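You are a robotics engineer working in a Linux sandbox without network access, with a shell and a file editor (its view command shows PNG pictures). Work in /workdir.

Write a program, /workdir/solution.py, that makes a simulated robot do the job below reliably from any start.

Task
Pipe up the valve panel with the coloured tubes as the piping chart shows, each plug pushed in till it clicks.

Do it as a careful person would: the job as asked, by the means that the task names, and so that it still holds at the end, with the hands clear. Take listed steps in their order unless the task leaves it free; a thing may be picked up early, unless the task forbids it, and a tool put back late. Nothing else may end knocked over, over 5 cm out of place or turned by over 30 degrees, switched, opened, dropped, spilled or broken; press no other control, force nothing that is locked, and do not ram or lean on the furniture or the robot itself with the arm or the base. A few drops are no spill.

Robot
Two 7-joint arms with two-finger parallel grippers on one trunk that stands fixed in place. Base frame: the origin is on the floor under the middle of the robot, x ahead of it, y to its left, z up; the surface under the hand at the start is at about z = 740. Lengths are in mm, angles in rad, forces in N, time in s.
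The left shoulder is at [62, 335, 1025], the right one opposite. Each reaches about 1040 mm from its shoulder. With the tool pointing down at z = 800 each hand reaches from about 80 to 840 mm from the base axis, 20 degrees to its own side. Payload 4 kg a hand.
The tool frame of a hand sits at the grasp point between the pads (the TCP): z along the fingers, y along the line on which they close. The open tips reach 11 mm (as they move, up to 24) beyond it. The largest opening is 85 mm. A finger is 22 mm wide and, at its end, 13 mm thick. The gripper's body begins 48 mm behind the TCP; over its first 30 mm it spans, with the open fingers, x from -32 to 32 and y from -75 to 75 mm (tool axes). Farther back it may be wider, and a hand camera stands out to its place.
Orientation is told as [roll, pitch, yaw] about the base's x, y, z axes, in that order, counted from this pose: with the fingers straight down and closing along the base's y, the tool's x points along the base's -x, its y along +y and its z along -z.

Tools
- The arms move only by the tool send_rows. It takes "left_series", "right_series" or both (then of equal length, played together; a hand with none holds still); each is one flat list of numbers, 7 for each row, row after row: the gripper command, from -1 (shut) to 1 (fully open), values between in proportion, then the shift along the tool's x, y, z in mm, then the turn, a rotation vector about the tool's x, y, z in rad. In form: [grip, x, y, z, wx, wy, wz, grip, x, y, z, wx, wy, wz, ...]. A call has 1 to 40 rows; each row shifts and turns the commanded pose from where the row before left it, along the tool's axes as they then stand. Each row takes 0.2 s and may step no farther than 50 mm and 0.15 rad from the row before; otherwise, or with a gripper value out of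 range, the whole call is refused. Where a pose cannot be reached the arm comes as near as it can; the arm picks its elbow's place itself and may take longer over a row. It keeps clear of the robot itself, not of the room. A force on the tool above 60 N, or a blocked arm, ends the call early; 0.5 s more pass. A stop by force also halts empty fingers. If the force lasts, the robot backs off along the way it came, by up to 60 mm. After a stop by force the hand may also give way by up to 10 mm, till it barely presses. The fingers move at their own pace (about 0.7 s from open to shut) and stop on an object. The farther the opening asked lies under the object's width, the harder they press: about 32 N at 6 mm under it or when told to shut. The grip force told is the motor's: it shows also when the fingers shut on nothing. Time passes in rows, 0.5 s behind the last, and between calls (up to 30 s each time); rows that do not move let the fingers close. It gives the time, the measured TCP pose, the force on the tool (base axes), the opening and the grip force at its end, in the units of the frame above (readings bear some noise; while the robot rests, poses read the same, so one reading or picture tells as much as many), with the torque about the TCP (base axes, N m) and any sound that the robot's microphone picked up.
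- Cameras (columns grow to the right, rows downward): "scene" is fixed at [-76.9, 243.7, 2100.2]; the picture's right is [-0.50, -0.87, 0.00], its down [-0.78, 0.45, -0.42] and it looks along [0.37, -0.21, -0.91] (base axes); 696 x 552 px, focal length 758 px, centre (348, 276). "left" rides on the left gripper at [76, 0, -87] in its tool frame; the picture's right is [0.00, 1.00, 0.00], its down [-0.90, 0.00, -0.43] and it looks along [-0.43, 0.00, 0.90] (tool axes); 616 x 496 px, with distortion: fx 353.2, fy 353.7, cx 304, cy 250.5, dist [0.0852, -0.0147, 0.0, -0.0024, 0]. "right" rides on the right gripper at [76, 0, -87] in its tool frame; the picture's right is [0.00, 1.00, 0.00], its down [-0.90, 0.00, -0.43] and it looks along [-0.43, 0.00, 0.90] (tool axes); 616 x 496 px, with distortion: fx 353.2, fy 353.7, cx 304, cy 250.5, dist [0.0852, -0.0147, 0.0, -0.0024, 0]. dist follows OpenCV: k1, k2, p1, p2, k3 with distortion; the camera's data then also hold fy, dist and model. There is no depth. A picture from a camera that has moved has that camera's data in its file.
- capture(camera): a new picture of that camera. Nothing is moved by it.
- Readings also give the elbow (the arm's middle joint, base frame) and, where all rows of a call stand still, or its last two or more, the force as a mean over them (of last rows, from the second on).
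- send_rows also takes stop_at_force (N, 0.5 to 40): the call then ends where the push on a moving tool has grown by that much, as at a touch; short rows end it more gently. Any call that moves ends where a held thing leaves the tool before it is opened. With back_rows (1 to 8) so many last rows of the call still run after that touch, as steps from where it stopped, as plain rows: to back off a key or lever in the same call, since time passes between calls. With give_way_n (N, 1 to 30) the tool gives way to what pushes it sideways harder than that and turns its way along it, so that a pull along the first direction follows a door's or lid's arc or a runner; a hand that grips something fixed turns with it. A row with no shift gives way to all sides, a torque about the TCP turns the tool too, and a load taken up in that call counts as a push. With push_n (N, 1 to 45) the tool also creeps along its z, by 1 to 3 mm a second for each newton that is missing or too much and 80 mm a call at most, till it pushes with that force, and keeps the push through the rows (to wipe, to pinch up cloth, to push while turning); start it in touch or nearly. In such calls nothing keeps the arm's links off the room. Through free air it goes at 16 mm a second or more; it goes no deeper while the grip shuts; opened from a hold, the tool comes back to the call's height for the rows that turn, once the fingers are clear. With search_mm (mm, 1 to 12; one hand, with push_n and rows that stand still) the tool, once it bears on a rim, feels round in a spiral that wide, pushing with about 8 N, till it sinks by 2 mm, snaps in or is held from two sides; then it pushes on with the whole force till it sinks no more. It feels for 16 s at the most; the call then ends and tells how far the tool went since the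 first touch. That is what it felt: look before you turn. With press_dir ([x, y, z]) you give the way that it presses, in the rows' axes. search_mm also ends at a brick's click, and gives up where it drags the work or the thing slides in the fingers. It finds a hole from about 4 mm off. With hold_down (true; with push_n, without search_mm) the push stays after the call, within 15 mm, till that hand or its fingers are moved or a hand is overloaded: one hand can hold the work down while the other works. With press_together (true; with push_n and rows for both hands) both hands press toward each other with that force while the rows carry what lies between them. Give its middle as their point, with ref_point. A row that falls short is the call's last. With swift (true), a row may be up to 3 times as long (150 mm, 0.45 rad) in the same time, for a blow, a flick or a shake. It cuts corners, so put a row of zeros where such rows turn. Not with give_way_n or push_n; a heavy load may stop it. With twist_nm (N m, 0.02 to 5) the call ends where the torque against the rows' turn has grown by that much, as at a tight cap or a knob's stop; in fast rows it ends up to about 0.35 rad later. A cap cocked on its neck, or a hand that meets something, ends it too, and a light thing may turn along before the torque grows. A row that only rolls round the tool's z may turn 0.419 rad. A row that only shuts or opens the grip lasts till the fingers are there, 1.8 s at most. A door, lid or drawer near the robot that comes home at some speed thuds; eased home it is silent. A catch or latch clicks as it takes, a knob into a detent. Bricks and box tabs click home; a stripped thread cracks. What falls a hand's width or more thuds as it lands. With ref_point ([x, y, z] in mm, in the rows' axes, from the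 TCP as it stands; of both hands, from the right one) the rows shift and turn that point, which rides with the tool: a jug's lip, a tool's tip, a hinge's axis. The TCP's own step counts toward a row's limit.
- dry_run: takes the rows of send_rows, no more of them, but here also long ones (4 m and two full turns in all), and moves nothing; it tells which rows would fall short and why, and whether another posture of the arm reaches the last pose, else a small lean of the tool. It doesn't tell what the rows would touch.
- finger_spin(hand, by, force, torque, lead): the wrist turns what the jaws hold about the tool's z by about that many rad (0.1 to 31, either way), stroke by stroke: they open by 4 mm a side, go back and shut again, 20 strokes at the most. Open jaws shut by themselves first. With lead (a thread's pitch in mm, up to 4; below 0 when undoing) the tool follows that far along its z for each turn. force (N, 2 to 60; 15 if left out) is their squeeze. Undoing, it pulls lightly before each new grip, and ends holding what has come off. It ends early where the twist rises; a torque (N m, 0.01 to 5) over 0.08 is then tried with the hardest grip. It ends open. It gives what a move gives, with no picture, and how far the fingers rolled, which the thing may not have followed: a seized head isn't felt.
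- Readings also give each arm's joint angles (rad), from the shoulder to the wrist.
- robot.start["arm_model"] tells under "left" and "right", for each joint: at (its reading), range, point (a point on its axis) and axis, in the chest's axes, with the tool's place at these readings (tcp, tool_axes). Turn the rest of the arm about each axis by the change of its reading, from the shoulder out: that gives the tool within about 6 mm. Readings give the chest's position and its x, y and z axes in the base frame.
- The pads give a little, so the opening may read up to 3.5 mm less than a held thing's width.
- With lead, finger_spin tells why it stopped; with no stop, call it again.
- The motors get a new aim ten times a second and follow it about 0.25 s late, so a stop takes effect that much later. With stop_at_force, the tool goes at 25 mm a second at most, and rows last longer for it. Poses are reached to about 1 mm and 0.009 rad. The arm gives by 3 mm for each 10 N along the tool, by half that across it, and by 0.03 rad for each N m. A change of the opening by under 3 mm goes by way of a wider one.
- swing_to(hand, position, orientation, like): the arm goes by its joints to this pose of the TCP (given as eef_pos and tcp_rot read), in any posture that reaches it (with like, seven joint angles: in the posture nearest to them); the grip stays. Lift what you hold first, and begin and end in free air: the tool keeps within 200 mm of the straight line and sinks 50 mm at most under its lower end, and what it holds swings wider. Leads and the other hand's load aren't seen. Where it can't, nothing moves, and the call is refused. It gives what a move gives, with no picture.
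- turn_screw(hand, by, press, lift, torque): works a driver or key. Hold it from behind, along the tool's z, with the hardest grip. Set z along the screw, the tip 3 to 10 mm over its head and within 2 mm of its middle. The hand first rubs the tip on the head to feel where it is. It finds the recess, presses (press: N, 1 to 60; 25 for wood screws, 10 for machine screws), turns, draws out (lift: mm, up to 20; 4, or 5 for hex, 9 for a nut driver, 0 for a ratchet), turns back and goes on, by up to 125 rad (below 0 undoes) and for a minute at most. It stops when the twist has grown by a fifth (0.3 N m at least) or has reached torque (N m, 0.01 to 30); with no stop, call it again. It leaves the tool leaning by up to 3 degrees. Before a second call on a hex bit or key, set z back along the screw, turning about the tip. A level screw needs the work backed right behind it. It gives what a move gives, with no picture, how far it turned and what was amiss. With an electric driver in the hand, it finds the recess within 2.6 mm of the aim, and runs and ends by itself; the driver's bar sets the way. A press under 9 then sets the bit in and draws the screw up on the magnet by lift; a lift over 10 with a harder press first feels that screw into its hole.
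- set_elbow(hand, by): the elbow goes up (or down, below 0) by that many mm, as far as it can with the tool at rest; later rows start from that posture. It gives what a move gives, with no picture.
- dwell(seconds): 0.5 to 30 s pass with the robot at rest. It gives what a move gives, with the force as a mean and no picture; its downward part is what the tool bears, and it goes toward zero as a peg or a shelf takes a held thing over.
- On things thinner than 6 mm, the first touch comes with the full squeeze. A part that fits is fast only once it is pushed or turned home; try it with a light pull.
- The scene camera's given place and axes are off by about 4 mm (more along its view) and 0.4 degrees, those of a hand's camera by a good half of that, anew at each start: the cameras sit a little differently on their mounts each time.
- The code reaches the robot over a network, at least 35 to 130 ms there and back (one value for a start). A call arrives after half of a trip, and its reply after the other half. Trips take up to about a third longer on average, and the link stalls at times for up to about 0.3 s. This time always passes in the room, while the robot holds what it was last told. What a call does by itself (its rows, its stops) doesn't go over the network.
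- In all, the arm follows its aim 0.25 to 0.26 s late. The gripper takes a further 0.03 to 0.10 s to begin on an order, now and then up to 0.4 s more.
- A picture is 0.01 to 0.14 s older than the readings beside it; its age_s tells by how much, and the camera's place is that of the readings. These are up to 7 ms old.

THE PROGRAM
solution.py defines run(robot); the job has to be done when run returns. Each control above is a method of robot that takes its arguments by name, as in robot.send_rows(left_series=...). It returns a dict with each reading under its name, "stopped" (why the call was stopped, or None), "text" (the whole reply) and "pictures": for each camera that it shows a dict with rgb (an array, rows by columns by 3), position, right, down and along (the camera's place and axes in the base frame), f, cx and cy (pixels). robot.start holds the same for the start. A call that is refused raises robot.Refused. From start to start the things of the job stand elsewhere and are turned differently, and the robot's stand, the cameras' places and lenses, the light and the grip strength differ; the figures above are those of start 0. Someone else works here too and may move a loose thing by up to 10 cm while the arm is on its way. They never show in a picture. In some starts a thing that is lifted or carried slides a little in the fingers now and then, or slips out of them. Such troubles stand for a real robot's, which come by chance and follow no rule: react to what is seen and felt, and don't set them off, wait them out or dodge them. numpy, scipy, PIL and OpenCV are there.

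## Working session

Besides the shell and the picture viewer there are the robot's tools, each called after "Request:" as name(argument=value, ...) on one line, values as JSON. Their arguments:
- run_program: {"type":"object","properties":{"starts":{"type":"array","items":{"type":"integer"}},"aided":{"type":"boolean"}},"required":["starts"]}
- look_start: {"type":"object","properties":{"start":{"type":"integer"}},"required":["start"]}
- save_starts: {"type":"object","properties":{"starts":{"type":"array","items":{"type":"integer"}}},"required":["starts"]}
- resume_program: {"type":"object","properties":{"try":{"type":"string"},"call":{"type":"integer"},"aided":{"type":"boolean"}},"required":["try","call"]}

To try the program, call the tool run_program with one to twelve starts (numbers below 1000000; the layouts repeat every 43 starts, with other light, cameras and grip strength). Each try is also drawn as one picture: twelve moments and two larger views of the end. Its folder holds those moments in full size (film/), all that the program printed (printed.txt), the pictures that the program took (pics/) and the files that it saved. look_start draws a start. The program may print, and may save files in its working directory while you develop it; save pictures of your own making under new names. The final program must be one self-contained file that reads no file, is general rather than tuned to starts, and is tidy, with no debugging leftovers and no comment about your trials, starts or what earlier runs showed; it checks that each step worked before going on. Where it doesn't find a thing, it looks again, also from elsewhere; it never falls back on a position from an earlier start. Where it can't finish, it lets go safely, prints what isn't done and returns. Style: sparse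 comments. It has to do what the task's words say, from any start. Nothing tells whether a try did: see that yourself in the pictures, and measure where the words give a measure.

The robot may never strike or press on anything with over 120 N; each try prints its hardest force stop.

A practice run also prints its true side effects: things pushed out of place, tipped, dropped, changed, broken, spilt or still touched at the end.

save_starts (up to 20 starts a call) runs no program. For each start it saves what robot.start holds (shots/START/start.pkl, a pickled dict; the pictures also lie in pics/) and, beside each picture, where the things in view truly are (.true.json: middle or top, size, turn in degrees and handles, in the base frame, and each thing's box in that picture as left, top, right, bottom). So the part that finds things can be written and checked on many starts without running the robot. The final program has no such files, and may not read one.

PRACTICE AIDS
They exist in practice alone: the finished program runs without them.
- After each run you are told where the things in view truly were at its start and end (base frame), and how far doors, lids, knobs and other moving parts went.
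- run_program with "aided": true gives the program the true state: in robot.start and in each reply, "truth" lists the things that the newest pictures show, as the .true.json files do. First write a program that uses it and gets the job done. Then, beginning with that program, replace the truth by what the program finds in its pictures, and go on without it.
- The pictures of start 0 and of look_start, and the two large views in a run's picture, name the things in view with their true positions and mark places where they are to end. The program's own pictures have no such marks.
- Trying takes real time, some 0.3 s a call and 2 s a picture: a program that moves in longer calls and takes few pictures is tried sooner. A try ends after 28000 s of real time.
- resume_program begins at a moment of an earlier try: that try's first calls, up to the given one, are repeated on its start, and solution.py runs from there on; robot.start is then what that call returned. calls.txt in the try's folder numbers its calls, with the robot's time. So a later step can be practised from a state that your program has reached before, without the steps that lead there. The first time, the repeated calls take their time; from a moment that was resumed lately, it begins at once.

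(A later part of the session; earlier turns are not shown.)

Request:
run_program(starts=[1,2,3,4,5,6,7,8,9,10,11,13], aided=true)

```text
start 1: the program ran to its end; ended at 80 s after 79 calls; force stops 0; side effects: none; picture: runs/012_start1/film.png
truly, at the start (base frame, mm): yellow tube middle [305.0, -20.0, 743.0]; yellow plug middle [308.0, 123.0, 746.0], turned -109.0 degrees; yellow plug middle [301.0, -164.0, 746.0], turned -122.0 degrees; yellow tube middle [333.0, 72.0, 743.0]; yellow plug middle [323.0, 215.0, 746.0], turned -103.0 degrees; yellow plug middle [344.0, -71.0, 746.0], turned -116.0 degrees; blue tube middle [378.0, -64.0, 743.0]; blue plug middle [365.0, 79.0, 746.0], turned -124.0 degrees; blue plug middle [391.0, -207.0, 746.0], turned -62.0 degrees; blue tube middle [395.0, 55.0, 743.0]; blue plug middle [374.0, 197.0, 746.0], turned -121.0 degrees; blue plug middle [415.0, -87.0, 746.0], turned -59.0 degrees; red tube middle [461.0, -134.0, 743.0]; red plug middle [442.0, 9.0, 746.0], turned -147.0 degrees; red plug middle [473.0, -277.0, 746.0], turned -162.0 degrees; red tube middle [447.0, 49.0, 743.0]
truly, at the end (base frame, mm): yellow tube middle [305.0, -20.0, 743.0]; yellow plug middle [308.0, 123.0, 746.0], turned -109.0 degrees; yellow plug middle [301.0, -164.0, 746.0], turned -122.0 degrees; yellow tube middle [333.0, 72.0, 743.0]; yellow plug middle [323.0, 215.0, 746.0], turned -103.0 degrees; blue tube middle [378.0, -64.0, 743.0]; blue plug middle [365.0, 79.0, 746.0], turned -124.0 degrees; blue plug middle [391.0, -207.0, 746.0], turned -62.0 degrees; blue tube middle [395.0, 55.0, 743.0]; blue plug middle [374.0, 197.0, 746.0], turned -121.0 degrees; blue plug middle [415.0, -87.0,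 746.0], turned -59.0 degrees; red tube middle [461.0, -134.0, 743.0]; red plug middle [442.0, 9.0, 746.0], turned -147.0 degrees; red plug middle [473.0, -277.0, 746.0], turned -162.0 degrees; red tube middle [447.0, 49.0, 743.0]; red plug middle [416.0, 189.0, 746.0], turned 37.0 degrees
.01, 0.01, -0.03] open 0.0 33.7 q [1.7, 1.72, 0.99, 0.96, 0.34, 1.89, 3.05]  []
pic 25 left
HELD 25 yellow plug [-55.7 -84.7 -89.3] 90 [344.0, -71.0, 746.0] 0.0 33.7
t=73.3 l [394.9, 48.4, 926.9] err [  65.7 -355.5   16.9] [ 2.051 -0.423  0.586] F [0.5, 0.1, 0.2] T [0.02, -0.01, 0.0] open 0.0 34.3 q [1.68, 1.51, 0.87, 1.3, 0.52, 1.69, 2.92]  []
pic 26 left
HELD 26 blue plug [ -33.5 -179.4  -35.4] 90 [365.0, 79.0, 746.0] 0.0 34.3
t=74.9 l [361.5, -7.9, 865.9] err [  92.3 -411.8 -114.1] [ 2.051 -0.421  0.584] F [-0.1, 0.3, 0.4] T [-0.03, 0.0, 0.05] open 0.0 33.4 q [1.69, 1.71, 0.96, 0.97, 0.36, 1.88, 3.03]  []
pic 27 left
HELD 27 yellow plug [-56.5 -84.5 -91.2] 90 [344.0, -71.0, 746.0] 0.0 33.4
t=76.2 l [356.4, -6.5, 870.5] err [  87.2 -260.4    5.8] [-1.984 -0.918  2.042] F [0.1, -0.4, -0.2] T [-0.02, -0.01, 0.03] open 0.0 33.7 q [1.67, 1.77, 1.01, 0.91, 0.38, 1.97, 2.94] stopped in row 3 (left hand): the arm was blocked (hand on something outside); the commanded pose is now the measured one ['the left wrist leant on something, up to 50 N', 'hardest press of base, trunk or arm so far: 45 N', 'stops so far: 1']
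t=77.4 l [367.2, -10.3, 870.2] err [  98.  -264.2   63.5] [-1.982 -0.869  2.037] F [0.4, 0.3, -0.1] T [0.04, -0.02, 0.06] open 0.0 34.4 q [1.66, 1.76, 0.99, 0.92, 0.4, 1.94, 2.93] stopped in row 4 (left hand): the arm was blocked (hand on something outside); the commanded pose is now the measured one ['the left wrist leant on something, up to 69 N', 'hardest press of base, trunk or arm so far: 65 N', 'stops so far: 2']
pic 28 left
HELD 28 yellow plug [ -36.9  -88.7 -102.1] 90 [344.0, -71.0, 746.0] 0.0 34.4
t=78.5 l [366.9, -10.6, 869.7] err [-0.3 -0.3 -0.5] [-0.001  0.002 -0.001] F [0.9, -0.7, -0.4] T [0.02, 0.01, -0.01] open 23.9 0.0 q [1.66, 1.76, 0.99, 0.91, 0.4, 1.94, 2.92]  ['the left wrist leant on something, up to 6 N', 'hardest press of base, trunk or arm so far: 65 N', 'stops so far: 2']
t=79.2 l [359.4, 13.6, 876.9] err [  90.2 -240.3  -77.8] [ 0.003  0.001 -0.004] F [0.2, -1.4, 0.3] T [0.02, -0.04, 0.0] open 23.9 0.2 q [1.72, 1.72, 0.97, 1.07, 0.39, 1.85, 2.88]  ['the left wrist leant on something, up to 6 N', 'hardest press of base, trunk or arm so far: 65 N', 'stops so far: 2']
t=80.0 l [359.1, 13.0, 878.0] err [ -40.9   13.  -172. ] [ 1.824  1.309 -1.45 ] F [1.0, 0.3, -0.4] T [0.01, -0.01, 0.02] open 23.9 0.1 q [1.72, 1.72, 0.97, 1.07, 0.39, 1.85, 2.88]  ['hardest press of base, trunk or arm so far: 65 N', 'stops so far: 2']
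pic 29 left

start 2: the program ran to its end; ended at 101 s after 79 calls; force stops 3, the hardest at 72 N; side effects: none; picture: runs/012_start2/film.png
truly, at the start (base frame, mm): yellow tube middle [352.0, -108.0, 743.0]; yellow plug middle [355.0, 35.0, 746.0], turned -109.0 degrees; yellow plug middle [349.0, -251.0, 746.0], turned -122.0 degrees; yellow tube middle [397.0, 41.0, 743.0]; yellow plug middle [407.0, 185.0, 746.0], turned -52.0 degrees; yellow plug middle [389.0, -102.0, 746.0], turned -142.0 degrees; blue tube middle [473.0, -56.0, 746.0]; blue plug middle [406.0, 71.0, 747.0], turned 24.0 degrees; blue plug middle [532.0, -186.0, 746.0], turned -157.0 degrees; blue tube middle [449.0, 89.0, 744.0]; blue plug middle [448.0, 232.0, 746.0], turned -96.0 degrees; blue plug middle [449.0, -55.0, 747.0], turned -91.0 degrees; red tube middle [465.0, -35.0, 743.0]; red plug middle [480.0, 108.0, 746.0], turned -28.0 degrees; red plug middle [446.0, -177.0, 746.0], turned -129.0 degrees; red tube middle [551.0, 86.0, 743.0]
truly, at the end (base frame, mm): yellow tube middle [352.0, -108.0, 743.0]; yellow plug middle [355.0, 35.0, 746.0], turned -109.0 degrees; yellow plug middle [349.0, -251.0, 746.0], turned -122.0 degrees; yellow tube middle [397.0, 41.0, 743.0]; yellow plug middle [407.0, 185.0, 746.0], turned -52.0 degrees; yellow plug middle [389.0, -102.0, 746.0], turned -142.0 degrees; blue tube middle [473.0, -56.0, 746.0]; blue plug middle [406.0, 71.0, 747.0], turned 24.0 degrees; blue plug middle [532.0, -186.0, 746.0], turned -157.0 degrees; blue tube middle [449.0, 89.0, 744.0]; blue plug middle [448.0, 232.0, 746.0], turned -96.0 degrees; blue plug middle [449.0, -55.0, 747.0], turned -91.0 degrees; red tube middle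 [465.0, -35.0, 743.0]; red plug middle [480.0, 108.0, 746.0], turned -28.0 degrees; red plug middle [446.0, -177.0, 746.0], turned -129.0 degrees; red tube middle [551.0, 86.0, 743.0]
far: 3, the hardest at 72 N']
pic 23 left
HELD 23 red plug [-72.4 -25.6 -40.4] 90 [480.0, 108.0, 746.0] 0.0 21.5
t=74.0 l [514.6, 30.7, 825.0] err [ 1.9  0.2 -2.3] [-0.001 -0.002  0.   ] F [-0.5, 0.8, 0.3] T [-0.02, -0.02, -0.02] open 0.0 21.8 q [-0.48, 1.65, -1.72, 2.0, -1.33, -1.04, 2.4]  ['stops so far: 3, the hardest at 72 N']
pic 24 left
HELD 24 red plug [-109.   -39.     2.1] 90 [480.0, 108.0, 746.0] 0.0 21.8
t=85.6 l [513.4, 180.8, 977.4] err [ 0.7  0.3 -2.6] [ 0.006  0.004 -0.001] F [0.8, -0.6, -0.4] T [0.03, 0.0, 0.0] open 0.0 22.1 q [-0.98, 0.65, -1.4, 2.17, 1.03, 0.23, 2.84]  ['stops so far: 3, the hardest at 72 N']
pic 25 left
HELD 25 red plug [142.4 -75.4 184.4] 90 [480.0, 108.0, 746.0] 0.0 22.1
t=86.9 l [572.2, 182.4, 905.8] err [-0.5  1.9 -4.2] [ 0.004  0.007 -0.003] F [0.3, 0.0, -0.2] T [-0.02, -0.02, -0.03] open 0.0 21.6 q [-0.65, 0.7, -0.91, 2.08, 1.27, -0.01, 2.69]  ['stops so far: 3, the hardest at 72 N']
pic 26 left
HELD 26 red plug [ 121.  -117.5  105.5] 90 [480.0, 108.0, 746.0] 0.0 21.6
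t=88.1 l [511.8, 181.9, 979.7] err [-0.9  1.4 -0.3] [0.01  0.007 0.002] F [-0.1, 0.7, 0.5] T [-0.02, -0.03, -0.01] open 0.0 22.0 q [-0.99, 0.68, -1.44, 2.17, 1.12, 0.28, 2.76]  ['stops so far: 3, the hardest at 72 N']
pic 27 left
HELD 27 red plug [142.  -75.3 187.7] 90 [480.0, 108.0, 746.0] 0.0 22.0
t=94.2 l [515.1, 30.8, 824.2] err [ 2.4  0.3 -3.1] [0.    0.009 0.   ] F [-0.9, 0.2, 0.0] T [-0.03, 0.0, -0.02] open 0.0 21.5 q [-0.38, 1.07, -0.94, 1.79, 0.03, 0.39, 1.39]  ['stops so far: 3, the hardest at 72 N']
t=95.5 l [512.4, 30.4, 767.5] err [-0.3 -0.1 -1.8] [-0.003  0.009 -0.004] F [0.4, 0.8, 0.7] T [0.01, 0.0, 0.0] open 0.0 21.9 q [-0.36, 1.19, -0.89, 1.79, 0.08, 0.3, 1.44]  ['stops so far: 3, the hardest at 72 N']
pic 28 left
HELD 28 red plug [-70.3  31.9 -39.7] 90 [480.0, 108.0, 746.0] 0.0 21.9
t=96.7 l [511.9, 31.1, 768.9] err [-0.8  0.6 -0.4] [ 0.007  0.003 -0.001] F [0.3, -0.6, -0.6] T [0.0, 0.03, -0.01] open 24.1 0.1 q [-0.36, 1.18, -0.89, 1.79, 0.08, 0.3, 1.43]  ['stops so far: 3, the hardest at 72 N']
t=98.2 l [513.4, 32.3, 918.8] err [0.7 1.8 1.5] [ 0.     0.006 -0.   ] F [-0.1, 0.0, -0.4] T [-0.02, 0.05, 0.03] open 24.1 0.1 q [-0.43, 0.9, -1.03, 1.74, -0.02, 0.56, 1.3]  ['stops so far: 3, the hardest at 72 N']
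t=100.7 l [401.2, 1.6, 1048.5] err [ 1.2  1.6 -1.5] [-0.001 -0.001  0.003] F [-0.3, 0.1, -0.3] T [0.01, -0.03, 0.02] open 24.1 0.0 q [0.35, 0.49, -0.69, 1.33, 0.31, 1.44, 0.62]  ['stops so far: 3, the hardest at 72 N']
pic 29 left

start 3: the program ran to its end; ended at 100 s after 79 calls; force stops 0; side effects: none; picture: runs/012_start3/film.png
truly, at the start (base frame, mm): yellow tube middle [304.0, -8.0, 743.0]; yellow plug middle [307.0, 135.0, 746.0], turned -109.0 degrees; yellow plug middle [300.0, -152.0, 746.0], turned -122.0 degrees; yellow tube middle [346.0, 163.0, 743.0]; yellow plug middle [347.0, 307.0, 746.0], turned 63.0 degrees; yellow plug middle [337.0, 20.0, 746.0], turned -175.0 degrees; blue tube middle [377.0, -67.0, 743.0]; blue plug middle [387.0, 76.0, 746.0], turned -133.0 degrees; blue plug middle [368.0, -210.0, 746.0], turned -71.0 degrees; blue tube middle [354.0, 39.0, 743.0]; blue plug middle [372.0, 182.0, 746.0], turned -130.0 degrees; blue plug middle [336.0, -103.0, 746.0], turned -95.0 degrees; red tube middle [464.0, -88.0, 743.0]; red plug middle [429.0, 51.0, 746.0], turned -88.0 degrees; red plug middle [499.0, -228.0, 746.0], turned -108.0 degrees; red tube middle [465.0, 96.0, 743.0]
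truly, at the end (base frame, mm): yellow tube middle [304.0, -8.0, 743.0]; yellow plug middle [307.0, 135.0, 746.0], turned -109.0 degrees; yellow plug middle [300.0, -152.0, 746.0], turned -122.0 degrees; yellow tube middle [346.0, 163.0, 743.0]; yellow plug middle [347.0, 307.0, 746.0], turned 63.0 degrees; yellow plug middle [337.0, 20.0, 746.0], turned -175.0 degrees; blue tube middle [377.0, -67.0, 743.0]; blue plug middle [387.0, 76.0, 746.0], turned -133.0 degrees; blue plug middle [368.0, -210.0, 746.0], turned -71.0 degrees; blue tube middle [354.0, 39.0, 743.0]; blue plug middle [372.0, 182.0, 746.0], turned -130.0 degrees; blue plug middle [336.0, -103.0, 746.0], turned -95.0 degrees; red tube middle [464.0, -88.0, 743.0]; red plug middle [429.0, 51.0, 746.0], turned -88.0 degrees; red plug middle [499.0, -228.0, 746.0], turned -108.0 degrees; red tube middle [465.0, 96.0, 743.0]
0, 784.1] err [ -2.1 -26.2  22.9] [0.058 0.301 0.565] F [0.2, -0.9, 0.0] T [0.01, -0.01, -0.03] open 23.9 0.1 q [-0.32, 1.51, -1.43, 2.44, -0.94, -0.96, 1.74]  []
t=74.1 l [335.8, 10.0, 784.1] err [ -2.1 -26.2  22.9] [0.057 0.301 0.563] F [0.4, 0.1, 0.3] T [-0.03, 0.02, -0.03] open 0.0 20.0 q [-0.32, 1.51, -1.43, 2.44, -0.94, -0.96, 1.74]  []
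pic 23 left
HELD 23 yellow plug [-27.6 -16.3  23. ] 90 [337.0, 20.0, 746.0] 0.0 20.0
t=75.9 l [372.4, -11.7, 860.9] err [ 36.6 -21.7  16.8] [0.058 0.3   0.565] F [0.2, -0.4, -0.3] T [0.0, 0.0, 0.04] open 0.0 19.9 q [-0.34, 1.28, -1.56, 2.27, -1.31, -0.81, 1.93]  []
pic 24 left
HELD 24 yellow plug [-105.7  -17.8   63. ] 90 [337.0, 20.0, 746.0] 0.0 19.9
t=84.2 l [335.8, 120.0, 1010.0] err [  0. -40.  30.] [0.053 0.301 0.562] F [-0.3, -0.5, 0.4] T [-0.03, -0.07, 0.03] open 0.0 20.3 q [0.18, -0.17, -0.55, 2.24, 0.15, 0.57, 2.48]  []
pic 25 left
HELD 25 yellow plug [152.7  34.  215.1] 90 [307.0, 135.0, 746.0] 0.0 20.3
t=85.7 l [363.0, 148.2, 926.9] err [-32.8 -11.8  16.9] [0.053 0.306 0.564] F [-0.5, -0.2, 0.2] T [0.01, -0.02, 0.03] open 0.0 19.9 q [0.1, 0.05, -0.56, 2.43, 0.75, 0.24, 1.97]  []
pic 26 left
HELD 26 blue plug [ 82.1  52.4 156.4] 90 [372.0, 182.0, 746.0] 0.0 19.9
t=87.3 l [336.7, 120.9, 1011.2] err [  0.9 -39.1  31.2] [0.052 0.303 0.562] F [-0.2, -0.2, 0.5] T [-0.02, -0.04, 0.01] open 0.0 20.1 q [0.24, -0.17, -0.5, 2.24, 0.18, 0.58, 2.45]  []
pic 27 left
HELD 27 yellow plug [153.7  33.6 216. ] 90 [307.0, 135.0, 746.0] 0.0 20.1
t=93.5 l [374.4, -10.8, 859.5] err [ 38.6 -20.8  15.4] [0.061 0.304 0.561] F [-0.1, 0.1, -0.5] T [-0.01, 0.0, -0.02] open 0.0 20.7 q [-0.22, 0.79, -1.03, 2.27, -0.84, -0.18, 1.32]  []
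t=94.8 l [355.9, -12.1, 803.9] err [ 20.1 -22.1  17.8] [0.059 0.304 0.557] F [-0.5, -0.7, 0.7] T [0.0, -0.02, -0.01] open 0.0 19.6 q [-0.2, 1.06, -1.09, 2.34, -0.7, -0.48, 1.31]  []
pic 28 left
HELD 28 yellow plug [-63.4 -16.2  21.6] 90 [337.0, 20.0, 746.0] 0.0 19.6
t=95.8 l [355.7, -12.1, 804.0] err [ 19.9 -22.1  17.9] [0.058 0.305 0.565] F [-0.4, -0.4, 0.9] T [0.02, -0.04, 0.0] open 24.1 0.1 q [-0.2, 1.06, -1.09, 2.35, -0.7, -0.49, 1.3]  []
t=97.4 l [400.0, -7.6, 945.1] err [ 64.2 -17.6  11. ] [0.056 0.302 0.562] F [0.3, -0.2, 0.1] T [0.0, 0.01, -0.03] open 24.1 0.1 q [-0.15, 0.43, -0.78, 2.12, -0.81, 0.3, 1.16]  []
t=99.8 l [491.6, 22.9, 1036.8] err [ 91.6  22.9 -13.2] [0.054 0.297 0.564] F [0.0, -0.5, -0.1] T [0.02, 0.01, 0.0] open 24.1 0.0 q [0.43, 0.76, -0.24, 0.81, -0.03, 1.8, 0.44]  []
pic 29 left

start 4: the program ran to its end; ended at 95 s after 79 calls; force stops 0; side effects: none; picture: runs/012_start4/film.png
truly, at the start (base frame, mm): yellow tube middle [260.0, 3.0, 743.0]; yellow plug middle [254.0, 147.0, 746.0], turned -106.0 degrees; yellow plug middle [265.0, -140.0, 746.0], turned -119.0 degrees; yellow tube middle [307.0, 67.0, 743.0]; yellow plug middle [309.0, 211.0, 746.0], turned -108.0 degrees; yellow plug middle [305.0, -76.0, 746.0], turned -122.0 degrees; blue tube middle [328.0, -12.0, 743.0]; blue plug middle [318.0, 131.0, 746.0], turned -125.0 degrees; blue plug middle [338.0, -155.0, 746.0], turned -63.0 degrees; blue tube middle [379.0, 163.0, 743.0]; blue plug middle [399.0, 305.0, 746.0], turned -122.0 degrees; blue plug middle [361.0, 21.0, 746.0], turned -63.0 degrees; red tube middle [395.0, 59.0, 743.0]; red plug middle [418.0, 200.0, 746.0], turned 4.0 degrees; red plug middle [391.0, -84.0, 746.0], turned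 166.0 degrees; red tube middle [443.0, 119.0, 743.0]
truly, at the end (base frame, mm): yellow tube middle [260.0, 3.0, 743.0]; yellow plug middle [254.0, 147.0, 746.0], turned -106.0 degrees; yellow plug middle [265.0, -140.0, 746.0], turned -119.0 degrees; yellow tube middle [307.0, 67.0, 743.0]; yellow plug middle [309.0, 211.0, 746.0], turned -108.0 degrees; yellow plug middle [305.0, -76.0, 746.0], turned -122.0 degrees; blue tube middle [328.0, -12.0, 743.0]; blue plug middle [318.0, 131.0, 746.0], turned -125.0 degrees; blue plug middle [338.0, -155.0, 746.0], turned -63.0 degrees; blue tube middle [379.0, 163.0, 743.0]; blue plug middle [399.0, 305.0, 746.0], turned -122.0 degrees; blue plug middle [361.0, 21.0, 746.0], turned -63.0 degrees; red tube middle [395.0, 59.0, 743.0]; red plug middle [418.0, 200.0, 746.0], turned 4.0 degrees; red plug middle [391.0, -84.0, 746.0], turned 166.0 degrees; red tube middle [443.0, 119.0, 743.0]
  2.283] F [0.1, 0.8, 0.1] T [0.0, 0.02, 0.02] open 23.9 0.1 q [0.23, 0.85, -1.21, 1.71, 1.67, 1.26, 3.04]  []
t=76.0 l [544.5, -64.8, 975.8] err [239.5  -4.  214.6] [-0.793  0.985  2.283] F [0.2, -0.6, -0.2] T [0.0, 0.0, -0.01] open 0.0 35.7 q [0.23, 0.85, -1.21, 1.71, 1.67, 1.26, 3.04]  []
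pic 23 left
HELD 23 red plug [ -75.6 -259.1   62.2] 90 [391.0, -84.0, 746.0] 0.0 35.7
t=81.2 l [351.5, 144.6, 966.2] err [-193.   209.4  -69.6] [-0.796  0.979  2.286] F [-0.1, -0.5, 0.9] T [0.03, 0.04, 0.02] open 0.0 35.5 q [-0.46, 0.07, -1.54, 2.53, 1.52, 0.64, 2.64]  []
pic 24 left
HELD 24 blue plug [ -39.6 -172.1  136.5] 90 [318.0, 131.0, 746.0] 0.0 35.5
t=82.2 l [353.3, 143.0, 966.9] err [-191.2   57.8  -13.1] [ 1.001 -0.513 -0.67 ] F [-0.4, 0.6, -0.3] T [-0.01, -0.01, -0.01] open 0.0 35.5 q [-0.5, 0.09, -1.58, 2.53, 1.52, 0.65, 2.64]  []
pic 25 left
HELD 25 blue plug [ -38.3 -173.5  136.5] 90 [318.0, 131.0, 746.0] 0.0 35.5
t=84.0 l [440.6, 141.6, 940.1] err [-163.9   56.4   30.1] [ 1.    -0.512 -0.671] F [0.3, -0.4, 0.5] T [-0.03, -0.02, 0.01] open 0.0 35.1 q [-0.2, 0.4, -1.15, 2.44, 1.83, 0.8, 2.61]  []
pic 26 left
HELD 26 red plug [  34.9 -163.4  117. ] 90 [418.0, 200.0, 746.0] 0.0 35.1
t=85.8 l [351.9, 145.0, 964.5] err [-192.6   59.8  -15.5] [ 1.004 -0.515 -0.669] F [0.3, 0.2, -0.3] T [-0.03, 0.0, -0.04] open 0.0 36.0 q [-0.49, 0.06, -1.55, 2.53, 1.53, 0.61, 2.64]  []
pic 27 left
HELD 27 blue plug [ -40.2 -170.7  135.3] 90 [318.0, 131.0, 746.0] 0.0 36.0
t=86.8 l [352.0, 144.8, 964.4] err [-192.5  209.6  -71.4] [-0.786  0.984  2.278] F [-0.5, 0.4, 0.4] T [-0.01, -0.01, -0.02] open 0.0 35.4 q [-0.49, 0.06, -1.55, 2.53, 1.53, 0.61, 2.64]  []
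t=88.5 l [368.7, 98.5, 930.6] err [-175.8  163.3  -47.2] [-0.785  0.984  2.282] F [-0.9, -0.4, -0.2] T [-0.01, 0.02, -0.01] open 0.0 35.7 q [0.18, 0.44, -1.17, 2.48, 1.65, 1.04, 2.41]  []
pic 28 left
HELD 28 blue plug [   3.3 -169.7   94.4] 90 [318.0, 131.0, 746.0] 0.0 35.7
t=90.1 l [368.5, 98.6, 930.9] err [-176.   163.4  -46.9] [-0.79   0.983  2.288] F [0.4, -0.3, 0.8] T [-0.03, 0.0, 0.01] open 23.8 0.0 q [0.19, 0.44, -1.17, 2.47, 1.64, 1.05, 2.4]  []
t=92.6 l [338.9, 171.0, 990.9] err [-205.6  235.8 -134.9] [-0.776  0.973  2.29 ] F [0.2, -0.5, -0.1] T [0.0, 0.0, 0.01] open 23.8 0.1 q [-0.52, 0.54, -2.07, 2.53, 1.35, 1.29, 2.69]  []
t=95.2 l [384.6, 98.4, 1041.2] err [-15.4  98.4  -8.8] [-0.934  0.608  2.518] F [-0.8, -0.5, 0.1] T [0.02, 0.0, 0.0] open 23.8 0.1 q [-0.13, 1.38, -2.59, 2.37, 1.53, 2.04, 3.06]  []
pic 29 left

start 5: the program ran to its end; ended at 91 s after 81 calls; force stops 0; side effects: none; picture: runs/012_start5/film.png
truly, at the start (base frame, mm): yellow tube middle [301.0, 0.0, 743.0]; yellow plug middle [308.0, 143.0, 746.0], turned -110.0 degrees; yellow plug middle [295.0, -144.0, 746.0], turned -124.0 degrees; yellow tube middle [340.0, 33.0, 743.0]; yellow plug middle [347.0, 176.0, 746.0], turned -111.0 degrees; yellow plug middle [333.0, -110.0, 746.0], turned -124.0 degrees; blue tube middle [351.0, -92.0, 743.0]; blue plug middle [364.0, 51.0, 746.0], turned -134.0 degrees; blue plug middle [338.0, -235.0, 746.0], turned -72.0 degrees; blue tube middle [417.0, -31.0, 743.0]; blue plug middle [442.0, 110.0, 746.0], turned -139.0 degrees; blue plug middle [392.0, -173.0, 746.0], turned -77.0 degrees; red tube middle [409.0, -151.0, 743.0]; red plug middle [436.0, -11.0, 746.0], turned -113.0 degrees; red plug middle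 [381.0, -292.0, 746.0], turned -133.0 degrees; red tube middle [477.0, -2.0, 743.0]
truly, at the end (base frame, mm): yellow tube middle [301.0, 0.0, 743.0]; yellow plug middle [308.0, 143.0, 746.0], turned -110.0 degrees; yellow plug middle [295.0, -144.0, 746.0], turned -124.0 degrees; yellow tube middle [340.0, 33.0, 743.0]; yellow plug middle [347.0, 176.0, 746.0], turned -111.0 degrees; yellow plug middle [333.0, -110.0, 746.0], turned -124.0 degrees; blue tube middle [351.0, -92.0, 743.0]; blue plug middle [364.0, 51.0, 746.0], turned -134.0 degrees; blue plug middle [338.0, -235.0, 746.0], turned -72.0 degrees; blue tube middle [416.0, -31.0, 743.0]; blue plug middle [442.0, 110.0, 746.0], turned -156.0 degrees; blue plug middle [392.0, -173.0, 746.0], turned -151.0 degrees; red tube middle [405.0, -148.0, 743.0]; red plug middle [436.0, -8.0, 746.0], turned -81.0 degrees; red plug middle [381.0, -290.0, 746.0], turned -132.0 degrees; red tube middle [477.0, -2.0, 743.0]
19 0.716 0.434] F [-0.9, 0.3, -0.6] T [0.01, 0.01, 0.02] open 0.0 32.1 q [0.41, 0.99, -0.05, 1.53, 1.17, 2.05, 3.06]  ['hardest press of base, trunk or arm so far: 52 N', 'stops so far: 1']
pic 25 left
HELD 25 yellow plug [-106.4 -304.6 -242. ] 90 [347.0, 176.0, 746.0] 0.0 32.1
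t=80.4 l [499.6, 431.1, 1059.2] err [ 211.4 -175.4  149.2] [2.222 0.706 0.431] F [0.1, 0.9, 0.1] T [-0.02, 0.01, -0.01] open 0.0 32.2 q [0.34, 0.95, -0.09, 1.58, 1.24, 2.04, 3.06]  ['hardest press of base, trunk or arm so far: 52 N', 'stops so far: 1']
pic 26 left
HELD 26 yellow plug [-113.9 -314.7 -272.8] 90 [347.0, 176.0, 746.0] 0.0 32.2
t=81.7 l [486.3, 353.4, 1006.0] err [ 258.1 -253.1   26. ] [2.225 0.705 0.431] F [1.4, -0.2, 0.5] T [0.0, 0.02, 0.01] open 0.0 32.8 q [0.53, 1.08, -0.01, 1.47, 1.06, 2.05, 3.02]  ['hardest press of base, trunk or arm so far: 52 N', 'stops so far: 1']
pic 27 left
HELD 27 yellow plug [ -93.6 -270.  -191.9] 90 [347.0, 176.0, 746.0] 0.0 32.8
t=84.5 l [473.0, 363.8, 1002.2] err [244.8 -92.7   5.5] [ 1.316  1.615 -1.956] F [0.0, -0.7, 0.1] T [0.01, 0.04, -0.02] open 0.0 32.0 q [0.77, 1.35, 0.51, 1.51, 0.94, 1.92, 2.72] stopped in row 7 (left hand): the arm was blocked (hand on something outside); the commanded pose is now the measured one ['the left wrist leant on something, up to 67 N', 'hardest press of base, trunk or arm so far: 65 N', 'stops so far: 2']
t=85.9 l [500.8, 414.6, 1005.1] err [272.6 -41.9  66.4] [ 1.315  1.616 -1.953] F [0.4, 0.8, 0.0] T [-0.01, -0.03, -0.01] open 0.0 32.1 q [0.67, 1.36, 0.54, 1.49, 1.02, 1.86, 2.72]  ['hardest press of base, trunk or arm so far: 65 N', 'stops so far: 2']
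pic 28 left
HELD 28 yellow plug [ 106.  -202.4 -309.1] 90 [347.0, 176.0, 746.0] 0.0 32.1
t=87.0 l [500.7, 414.7, 1005.3] err [272.5 -41.8  66.6] [ 1.318  1.615 -1.954] F [-0.8, 0.3, -0.1] T [-0.02, -0.01, -0.03] open 23.9 0.1 q [0.67, 1.36, 0.54, 1.49, 1.02, 1.86, 2.72]  ['hardest press of base, trunk or arm so far: 65 N', 'stops so far: 2']
t=88.3 l [433.3, 281.5, 998.9] err [ 205.1 -175.   -87.8] [ 1.317  1.613 -1.962] F [0.3, 0.1, 0.8] T [-0.02, -0.01, 0.03] open 23.9 0.1 q [0.94, 1.36, 0.51, 1.48, 0.81, 2.03, 2.78]  ['hardest press of base, trunk or arm so far: 65 N', 'stops so far: 2']
t=90.9 l [248.4, 393.6, 1070.7] err [-151.6  393.6   20.7] [ 1.182  1.892 -1.478] F [0.3, -0.5, 0.2] T [-0.01, -0.02, 0.0] open 23.9 0.1 q [1.4, 0.99, 0.55, 2.44, 0.71, 1.44, 2.46]  ['hardest press of base, trunk or arm so far: 65 N', 'stops so far: 2']
pic 29 left

start 6: the program ran to its end; ended at 100 s after 80 calls; force stops 2, the hardest at 71 N; side effects: none; picture: runs/012_start6/film.png
truly, at the start (base frame, mm): yellow tube middle [352.0, -110.0, 743.0]; yellow plug middle [351.0, 34.0, 746.0], turned -107.0 degrees; yellow plug middle [353.0, -253.0, 746.0], turned -120.0 degrees; yellow tube middle [381.0, -49.0, 743.0]; yellow plug middle [389.0, 94.0, 746.0], turned -111.0 degrees; yellow plug middle [372.0, -193.0, 746.0], turned -124.0 degrees; blue tube middle [423.0, -172.0, 743.0]; blue plug middle [420.0, -28.0, 746.0], turned -128.0 degrees; blue plug middle [427.0, -315.0, 746.0], turned -66.0 degrees; blue tube middle [481.0, 15.0, 743.0]; blue plug middle [492.0, 158.0, 746.0], turned -134.0 degrees; blue plug middle [469.0, -129.0, 746.0], turned -72.0 degrees; red tube middle [451.0, -114.0, 743.0]; red plug middle [436.0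, 29.0, 746.0], turned -96.0 degrees; red plug middle [466.0, -257.0, 746.0], turned -116.0 degrees; red tube middle [503.0, -116.0, 743.0]
truly, at the end (base frame, mm): yellow tube middle [352.0, -110.0, 743.0]; yellow plug middle [351.0, 34.0, 746.0], turned -107.0 degrees; yellow plug middle [353.0, -253.0, 746.0], turned -120.0 degrees; yellow tube middle [381.0, -49.0, 743.0]; yellow plug middle [389.0, 94.0, 746.0], turned -111.0 degrees; yellow plug middle [372.0, -193.0, 746.0], turned -124.0 degrees; blue tube middle [423.0, -172.0, 743.0]; blue plug middle [420.0, -28.0, 746.0], turned -128.0 degrees; blue plug middle [427.0, -315.0, 746.0], turned -66.0 degrees; blue tube middle [481.0, 15.0, 743.0]; blue plug middle [492.0, 158.0, 746.0], turned -134.0 degrees; blue plug middle [469.0, -129.0, 746.0], turned -72.0 degrees; red tube middle [451.0, -114.0, 743.0]; red plug middle [436.0, 29.0, 746.0], turned -96.0 degrees; red plug middle [466.0, -257.0, 746.0], turned -116.0 degrees; red tube middle [503.0, -116.0, 743.0]
.03, -0.03, -0.01] open 0.1 25.0 q [-2.8, -1.34, -2.59, 0.03, -0.87, 1.94, 0.57]  ['stops so far: 1, the hardest at 71 N']
pic 24 left
HELD 24 red plug [-148.4  109.3  184.8] 90 [436.0, 29.0, 746.0] 0.1 25.0
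t=83.8 l [652.1, 2.8, 889.8] err [ 69.  -80.5 -90.2] [-0.397  1.264  2.789] F [-0.2, 0.1, 0.2] T [0.0, -0.01, 0.0] open 0.1 25.3 q [-2.8, -1.34, -2.59, 0.03, -0.87, 1.94, 0.57]  ['stops so far: 1, the hardest at 71 N']
pic 25 left
HELD 25 red plug [-148.2  109.1  184.9] 90 [436.0, 29.0, 746.0] 0.1 25.3
t=85.3 l [610.8, -47.6, 828.8] err [ -32.3 -130.9  -81.2] [-0.393  1.261  2.791] F [-0.7, 0.0, 0.6] T [0.04, 0.01, 0.0] open 0.1 25.2 q [-2.59, -1.24, -2.53, 0.53, -0.86, 1.66, 0.74]  ['stops so far: 1, the hardest at 71 N']
pic 26 left
HELD 26 blue plug [-14.5 125.6 132.7] 90 [469.0, -129.0, 746.0] 0.1 25.2
t=86.8 l [653.1, 7.0, 889.8] err [ 70.  -76.3 -90.2] [-0.395  1.263  2.787] F [0.5, 0.0, -0.8] T [0.0, -0.01, 0.02] open 0.1 25.6 q [-2.8, -1.34, -2.56, 0.03, -0.9, 1.94, 0.58]  ['stops so far: 1, the hardest at 71 N']
pic 27 left
HELD 27 red plug [-144.9  112.3  186.2] 90 [436.0, 29.0, 746.0] 0.1 25.6
t=91.8 l [684.0, 6.4, 810.1] err [100.9  73.1 -70. ] [-0.547  1.364  1.899] F [1.0, 0.3, 1.7] T [-0.09, -0.06, -0.03] open 0.4 0.7 q [-2.46, -1.0, -2.45, 1.59, -1.8, 0.84, -0.04] stopped in row 22 (left hand): the force on the tool passed its limit at 67 N (the readings are from after the stop); the commanded pose is now the measured one ['stops so far: 2, the hardest at 71 N']
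t=93.2 l [688.7, -37.0, 809.6] err [105.6  29.7 -12.5] [-0.574  1.352  1.898] F [-2.3, 11.4, 24.6] T [0.28, -0.2, 0.07] open 0.0 0.0 q [-2.4, -1.02, -2.46, 1.53, -1.83, 0.76, -0.11]  ['stops so far: 2, the hardest at 71 N']
pic 28 left
HELD 28 blue plug [-176.4 -172.    -7.1] 90 [469.0, -129.0, 746.0] 0.0 0.0
t=95.3 l [688.9, -37.7, 812.8] err [105.8  29.   -9.3] [-0.581  1.353  1.893] F [0.2, 0.4, 4.6] T [0.05, 0.0, -0.04] open 24.7 0.0 q [-2.39, -1.02, -2.45, 1.54, -1.83, 0.76, -0.11]  ['stops so far: 2, the hardest at 71 N']
t=96.7 l [689.6, 89.0, 839.3] err [ 106.5  155.7 -130.8] [-0.536  1.37   1.897] F [0.7, 0.0, 0.4] T [-0.01, 0.01, 0.0] open 24.0 0.0 q [-2.58, -0.94, -2.39, 1.63, -1.71, 0.98, 0.01]  ['stops so far: 2, the hardest at 71 N']
t=99.9 l [758.1, 97.7, 1017.5] err [358.1  97.7 -32.5] [-0.569  1.317  1.967] F [0.3, -0.1, -0.7] T [0.0, 0.01, -0.04] open 24.0 0.0 q [-3.06, -1.33, -1.9, 0.44, -2.35, 1.93, -0.6]  ['stops so far: 2, the hardest at 71 N']
pic 29 left

start 7: the program ran to its end; ended at 97 s after 80 calls; force stops 0; side effects: none; picture: runs/012_start7/film.png
truly, at the start (base frame, mm): yellow tube middle [300.0, 15.0, 743.0]; yellow plug middle [297.0, 158.0, 746.0], turned -107.0 degrees; yellow plug middle [303.0, -129.0, 746.0], turned -119.0 degrees; yellow tube middle [390.0, 195.0, 744.0]; yellow plug middle [426.0, 334.0, 746.0], turned -15.0 degrees; yellow plug middle [350.0, 57.0, 747.0], turned -108.0 degrees; blue tube middle [339.0, -4.0, 743.0]; blue plug middle [313.0, 136.0, 746.0], turned -157.0 degrees; blue plug middle [338.0, -147.0, 746.0], turned -6.0 degrees; blue tube middle [364.0, 77.0, 743.0]; blue plug middle [372.0, 220.0, 746.0], turned 170.0 degrees; blue plug middle [354.0, -67.0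, 746.0], turned 55.0 degrees; red tube middle [440.0, -14.0, 743.0]; red plug middle [451.0, 129.0, 746.0], turned -106.0 degrees; red plug middle [428.0, -157.0, 746.0], turned -126.0 degrees; red tube middle [494.0, 136.0, 743.0]
truly, at the end (base frame, mm): yellow tube middle [300.0, 15.0, 743.0]; yellow plug middle [297.0, 158.0, 746.0], turned 65.0 degrees; yellow plug middle [298.0, -129.0, 746.0], turned 142.0 degrees; yellow tube middle [390.0, 196.0, 744.0]; yellow plug middle [426.0, 335.0, 746.0], turned 95.0 degrees; yellow plug middle [351.0, 58.0, 747.0], turned -107.0 degrees; blue tube middle [337.0, -5.0, 743.0]; blue plug middle [313.0, 136.0, 746.0], turned -129.0 degrees; blue plug middle [338.0, -147.0, 746.0], turned -164.0 degrees; blue tube middle [363.0, 77.0, 743.0]; blue plug middle [372.0, 220.0, 746.0], turned 29.0 degrees; blue plug middle [350.0, -66.0, 746.0], turned 10.0 degrees; red tube middle [440.0, -14.0, 743.0]; red plug middle [451.0, 129.0, 746.0], turned -106.0 degrees; red plug middle [428.0, -157.0, 746.0], turned -126.0 degrees; red tube middle [494.0, 136.0, 743.0]
ng as the tool got []
t=64.2 l [368.3, 80.4, 794.3] err [-0.4  0.9  1.1] [ 0.002 -0.    -0.001] F [-0.3, 0.5, 0.7] T [-0.01, 0.02, 0.0] open 24.2 0.0 q [1.32, 1.54, 0.7, 0.93, 0.1, 1.96, 2.91]  []
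t=65.3 l [368.3, 80.4, 794.3] err [-0.4  0.9  1.1] [ 0.002 -0.     0.001] F [-0.5, 0.2, 0.6] T [0.01, -0.07, -0.01] open 0.1 33.3 q [1.32, 1.54, 0.7, 0.93, 0.1, 1.96, 2.91]  []
pic 23 left
HELD 23 yellow plug [-11.7 -51.8 -14.6] 89 [351.0, 58.0, 747.0] 0.1 33.3
t=67.0 l [368.2, 81.2, 856.1] err [-0.1  0.8  1.8] [-0.001  0.    -0.001] F [-0.6, 0.2, -0.1] T [-0.01, -0.02, -0.01] open 0.1 32.4 q [1.32, 1.4, 0.64, 1.02, 0.22, 1.97, 2.91]  []
pic 24 left
HELD 24 yellow plug [ -44.3 -103.7   -5.7] 89 [351.0, 58.0, 747.0] 0.1 32.4
t=82.7 l [370.4, 228.8, 982.1] err [ 2.1 -1.6  2.1] [0.011 0.028 0.026] F [0.0, 0.1, -0.6] T [-0.03, -0.02, 0.0] open 0.1 33.1 q [2.6, -1.55, 0.23, 2.53, 1.15, 2.04, 1.91]  []
pic 25 left
HELD 25 blue plug [157.1  -2.5 176.4] 90 [372.0, 220.0, 746.0] 0.1 33.1
t=83.5 l [370.3, 228.9, 982.5] err [-58.   -1.5  72.5] [0.012 0.027 0.028] F [0.1, -0.2, 0.5] T [0.01, 0.04, -0.02] open 0.1 32.9 q [2.6, -1.55, 0.23, 2.53, 1.15, 2.04, 1.91]  []
pic 26 left
HELD 26 blue plug [157.3  -2.9 176.8] 90 [372.0, 220.0, 746.0] 0.1 32.9
t=84.8 l [311.0, 226.4, 1053.4] err [-57.3  -4.   73.4] [0.015 0.025 0.03 ] F [-0.7, -0.4, 1.2] T [0.0, 0.03, -0.01] open 0.1 33.4 q [2.32, -1.21, 0.21, 2.43, 0.96, 1.7, 1.9]  []
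pic 27 left
HELD 27 blue plug [175.4  39.4 256.8] 90 [372.0, 220.0, 746.0] 0.1 33.4
t=90.8 l [313.0, 79.4, 925.0] err [-55.3  -1.   70.7] [0.013 0.029 0.029] F [0.8, -0.8, -0.3] T [-0.08, 0.0, -0.01] open 0.1 32.8 q [2.28, -0.92, 1.6, 2.39, 0.62, 0.38, 0.59]  []
t=92.2 l [309.5, 79.6, 867.2] err [-58.8  -0.8  70.9] [0.011 0.027 0.027] F [0.9, 0.7, 0.8] T [0.03, 0.01, 0.0] open 0.1 33.1 q [2.4, -0.94, 1.9, 2.45, 0.77, 0.16, 0.62]  []
pic 28 left
HELD 28 yellow plug [-69.4 -45.8  98.6] 89 [351.0, 58.0, 747.0] 0.1 33.1
t=93.2 l [309.3, 79.9, 867.2] err [-59.   -0.5  70.9] [0.013 0.027 0.027] F [0.3, -0.3, 0.4] T [-0.02, 0.0, 0.01] open 23.9 0.2 q [2.4, -0.94, 1.9, 2.45, 0.77, 0.16, 0.62]  []
t=94.5 l [313.9, 77.7, 1015.7] err [-54.4  -2.7  71.4] [0.017 0.025 0.026] F [0.4, -0.2, -0.4] T [-0.03, 0.0, -0.02] open 23.9 0.0 q [2.16, -0.88, 1.26, 2.23, 0.44, 0.67, 0.56]  []
t=97.1 l [349.9, 6.4, 1109.9] err [-50.1   6.4  59.9] [-0.09   0.028  0.034] F [0.5, 0.4, 0.4] T [0.01, 0.02, -0.01] open 23.9 0.0 q [3.05, -0.65, 1.54, 1.39, 0.62, 1.65, 0.2]  []
pic 29 left

start 8: the program ran to its end; ended at 124 s after 79 calls; force stops 0; side effects: none; picture: runs/012_start8/film.png
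truly, at the start (base frame, mm): yellow tube middle [256.0, -10.0, 743.0]; yellow plug middle [241.0, 132.0, 746.0], turned -94.0 degrees; yellow plug middle [271.0, -153.0, 746.0], turned -148.0 degrees; yellow tube middle [325.0, 158.0, 743.0]; yellow plug middle [358.0, 298.0, 746.0], turned -104.0 degrees; yellow plug middle [292.0, 19.0, 746.0], turned -150.0 degrees; blue tube middle [340.0, -7.0, 743.0]; blue plug middle [337.0, 136.0, 746.0], turned -57.0 degrees; blue plug middle [353.0, -149.0, 746.0], turned -83.0 degrees; blue tube middle [346.0, 57.0, 745.0]; blue plug middle [385.0, 194.0, 746.0], turned 34.0 degrees; blue plug middle [279.0, -68.0, 746.0], turned -149.0 degrees; red tube middle [398.0, -76.0, 743.0]; red plug middle [407.0, 68.0, 746.0], turned 44.0 degrees; red plug middle [392.0, -219.0, 746.0], turned 135.0 degrees; red tube middle [414.0, 80.0, 743.0]
truly, at the end (base frame, mm): yellow tube middle [256.0, -10.0, 743.0]; yellow plug middle [241.0, 132.0, 746.0], turned -96.0 degrees; yellow plug middle [271.0, -153.0, 746.0], turned -148.0 degrees; yellow tube middle [325.0, 158.0, 743.0]; yellow plug middle [358.0, 298.0, 746.0], turned -104.0 degrees; yellow plug middle [292.0, 19.0, 746.0], turned -150.0 degrees; blue tube middle [337.0, -6.0, 743.0]; blue plug middle [337.0, 137.0, 746.0], turned -59.0 degrees; blue plug middle [338.0, -150.0, 746.0], turned 92.0 degrees; blue tube middle [346.0, 57.0, 745.0]; blue plug middle [385.0, 194.0, 746.0], turned 34.0 degrees; blue plug middle [279.0, -68.0, 746.0], turned -144.0 degrees; red tube middle [397.0, -74.0, 743.0]; red plug middle [407.0, 69.0, 746.0], turned 109.0 degrees; red plug middle [374.0, -216.0, 746.0], turned 85.0 degrees; red tube middle [414.0, 80.0, 743.0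]
.2  57.3] [ 0.004  0.003 -0.016] F [1.0, 1.2, 0.1] T [-0.02, 0.0, -0.01] open 24.0 0.1 q [-2.35, -0.87, -2.23, 2.5, 1.68, -1.42, 0.08]  []
t=101.2 l [245.2, 60.5, 819.8] err [-50.1  26.2  58.6] [ 0.004  0.003 -0.016] F [0.3, 0.2, 0.0] T [-0.04, -0.01, 0.0] open 0.0 28.6 q [-2.35, -0.87, -2.23, 2.5, 1.68, -1.42, 0.08]  []
pic 23 left
HELD 23 yellow plug [-31.5 -55.9  72.4] 90 [292.0, 19.0, 746.0] 0.0 28.6
t=103.8 l [219.5, 74.4, 892.1] err [-25.7  13.9  12.3] [ 0.005  0.007 -0.015] F [0.6, 0.3, 0.2] T [0.02, 0.03, 0.0] open 0.0 28.7 q [-2.06, -1.01, -1.51, 2.53, 2.01, -1.94, 0.05]  []
pic 24 left
HELD 24 yellow plug [-146.3   -7.9   60.5] 90 [241.0, 132.0, 746.0] 0.0 28.7
t=109.5 l [220.3, 196.1, 972.7] err [-24.9 -14.4  -7.3] [0.172 0.257 0.392] F [-0.4, 0.0, 0.7] T [0.01, 0.03, -0.02] open 0.0 28.2 q [-0.39, -0.77, -0.49, 2.53, 2.52, -0.92, 0.62]  []
pic 25 left
HELD 25 yellow plug [ 65.6 -51.4 221.3] 90 [241.0, 132.0, 746.0] 0.0 28.2
t=110.4 l [221.4, 197.7, 974.0] err [-83.8 -12.8  64. ] [0.172 0.261 0.389] F [-0.5, 0.0, 0.2] T [0.02, -0.02, -0.02] open 0.0 28.6 q [-0.41, -0.76, -0.49, 2.53, 2.51, -0.93, 0.64]  []
pic 26 left
HELD 26 yellow plug [ 65.8 -52.8 222.6] 90 [241.0, 132.0, 746.0] 0.0 28.6
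t=111.6 l [187.4, 165.3, 1055.3] err [-57.8 -45.2  75.3] [0.174 0.258 0.395] F [0.3, 1.0, 0.5] T [0.01, 0.0, 0.0] open 0.0 27.9 q [-0.37, -0.92, -0.44, 2.26, 2.6, -1.3, 0.43]  []
pic 27 left
HELD 27 yellow plug [ 86.4 -11.2 303.4] 90 [241.0, 132.0, 746.0] 0.0 27.9
t=117.8 l [208.4, 42.4, 926.3] err [-36.8 -18.1  46.5] [0.177 0.263 0.396] F [-1.0, 0.0, 0.2] T [-0.02, -0.04, 0.03] open 0.0 28.1 q [-1.54, -0.64, -1.45, 2.47, 1.9, -1.48, -1.01]  []
t=119.2 l [202.4, 45.8, 899.8] err [-42.8 -14.7  78. ] [0.178 0.268 0.386] F [0.3, -0.1, -0.2] T [-0.02, 0.08, -0.03] open 0.0 29.0 q [-1.66, -0.73, -1.52, 2.53, 1.86, -1.54, -0.86]  []
pic 28 left
HELD 28 yellow plug [ -38.  -121.7  127.1] 90 [292.0, 19.0, 746.0] 0.0 29.0
t=120.2 l [201.9, 45.8, 899.8] err [-43.3 -14.7  78. ] [0.177 0.269 0.384] F [-0.5, -0.1, 0.2] T [0.01, 0.05, 0.0] open 24.2 0.1 q [-1.66, -0.73, -1.52, 2.53, 1.86, -1.54, -0.86]  []
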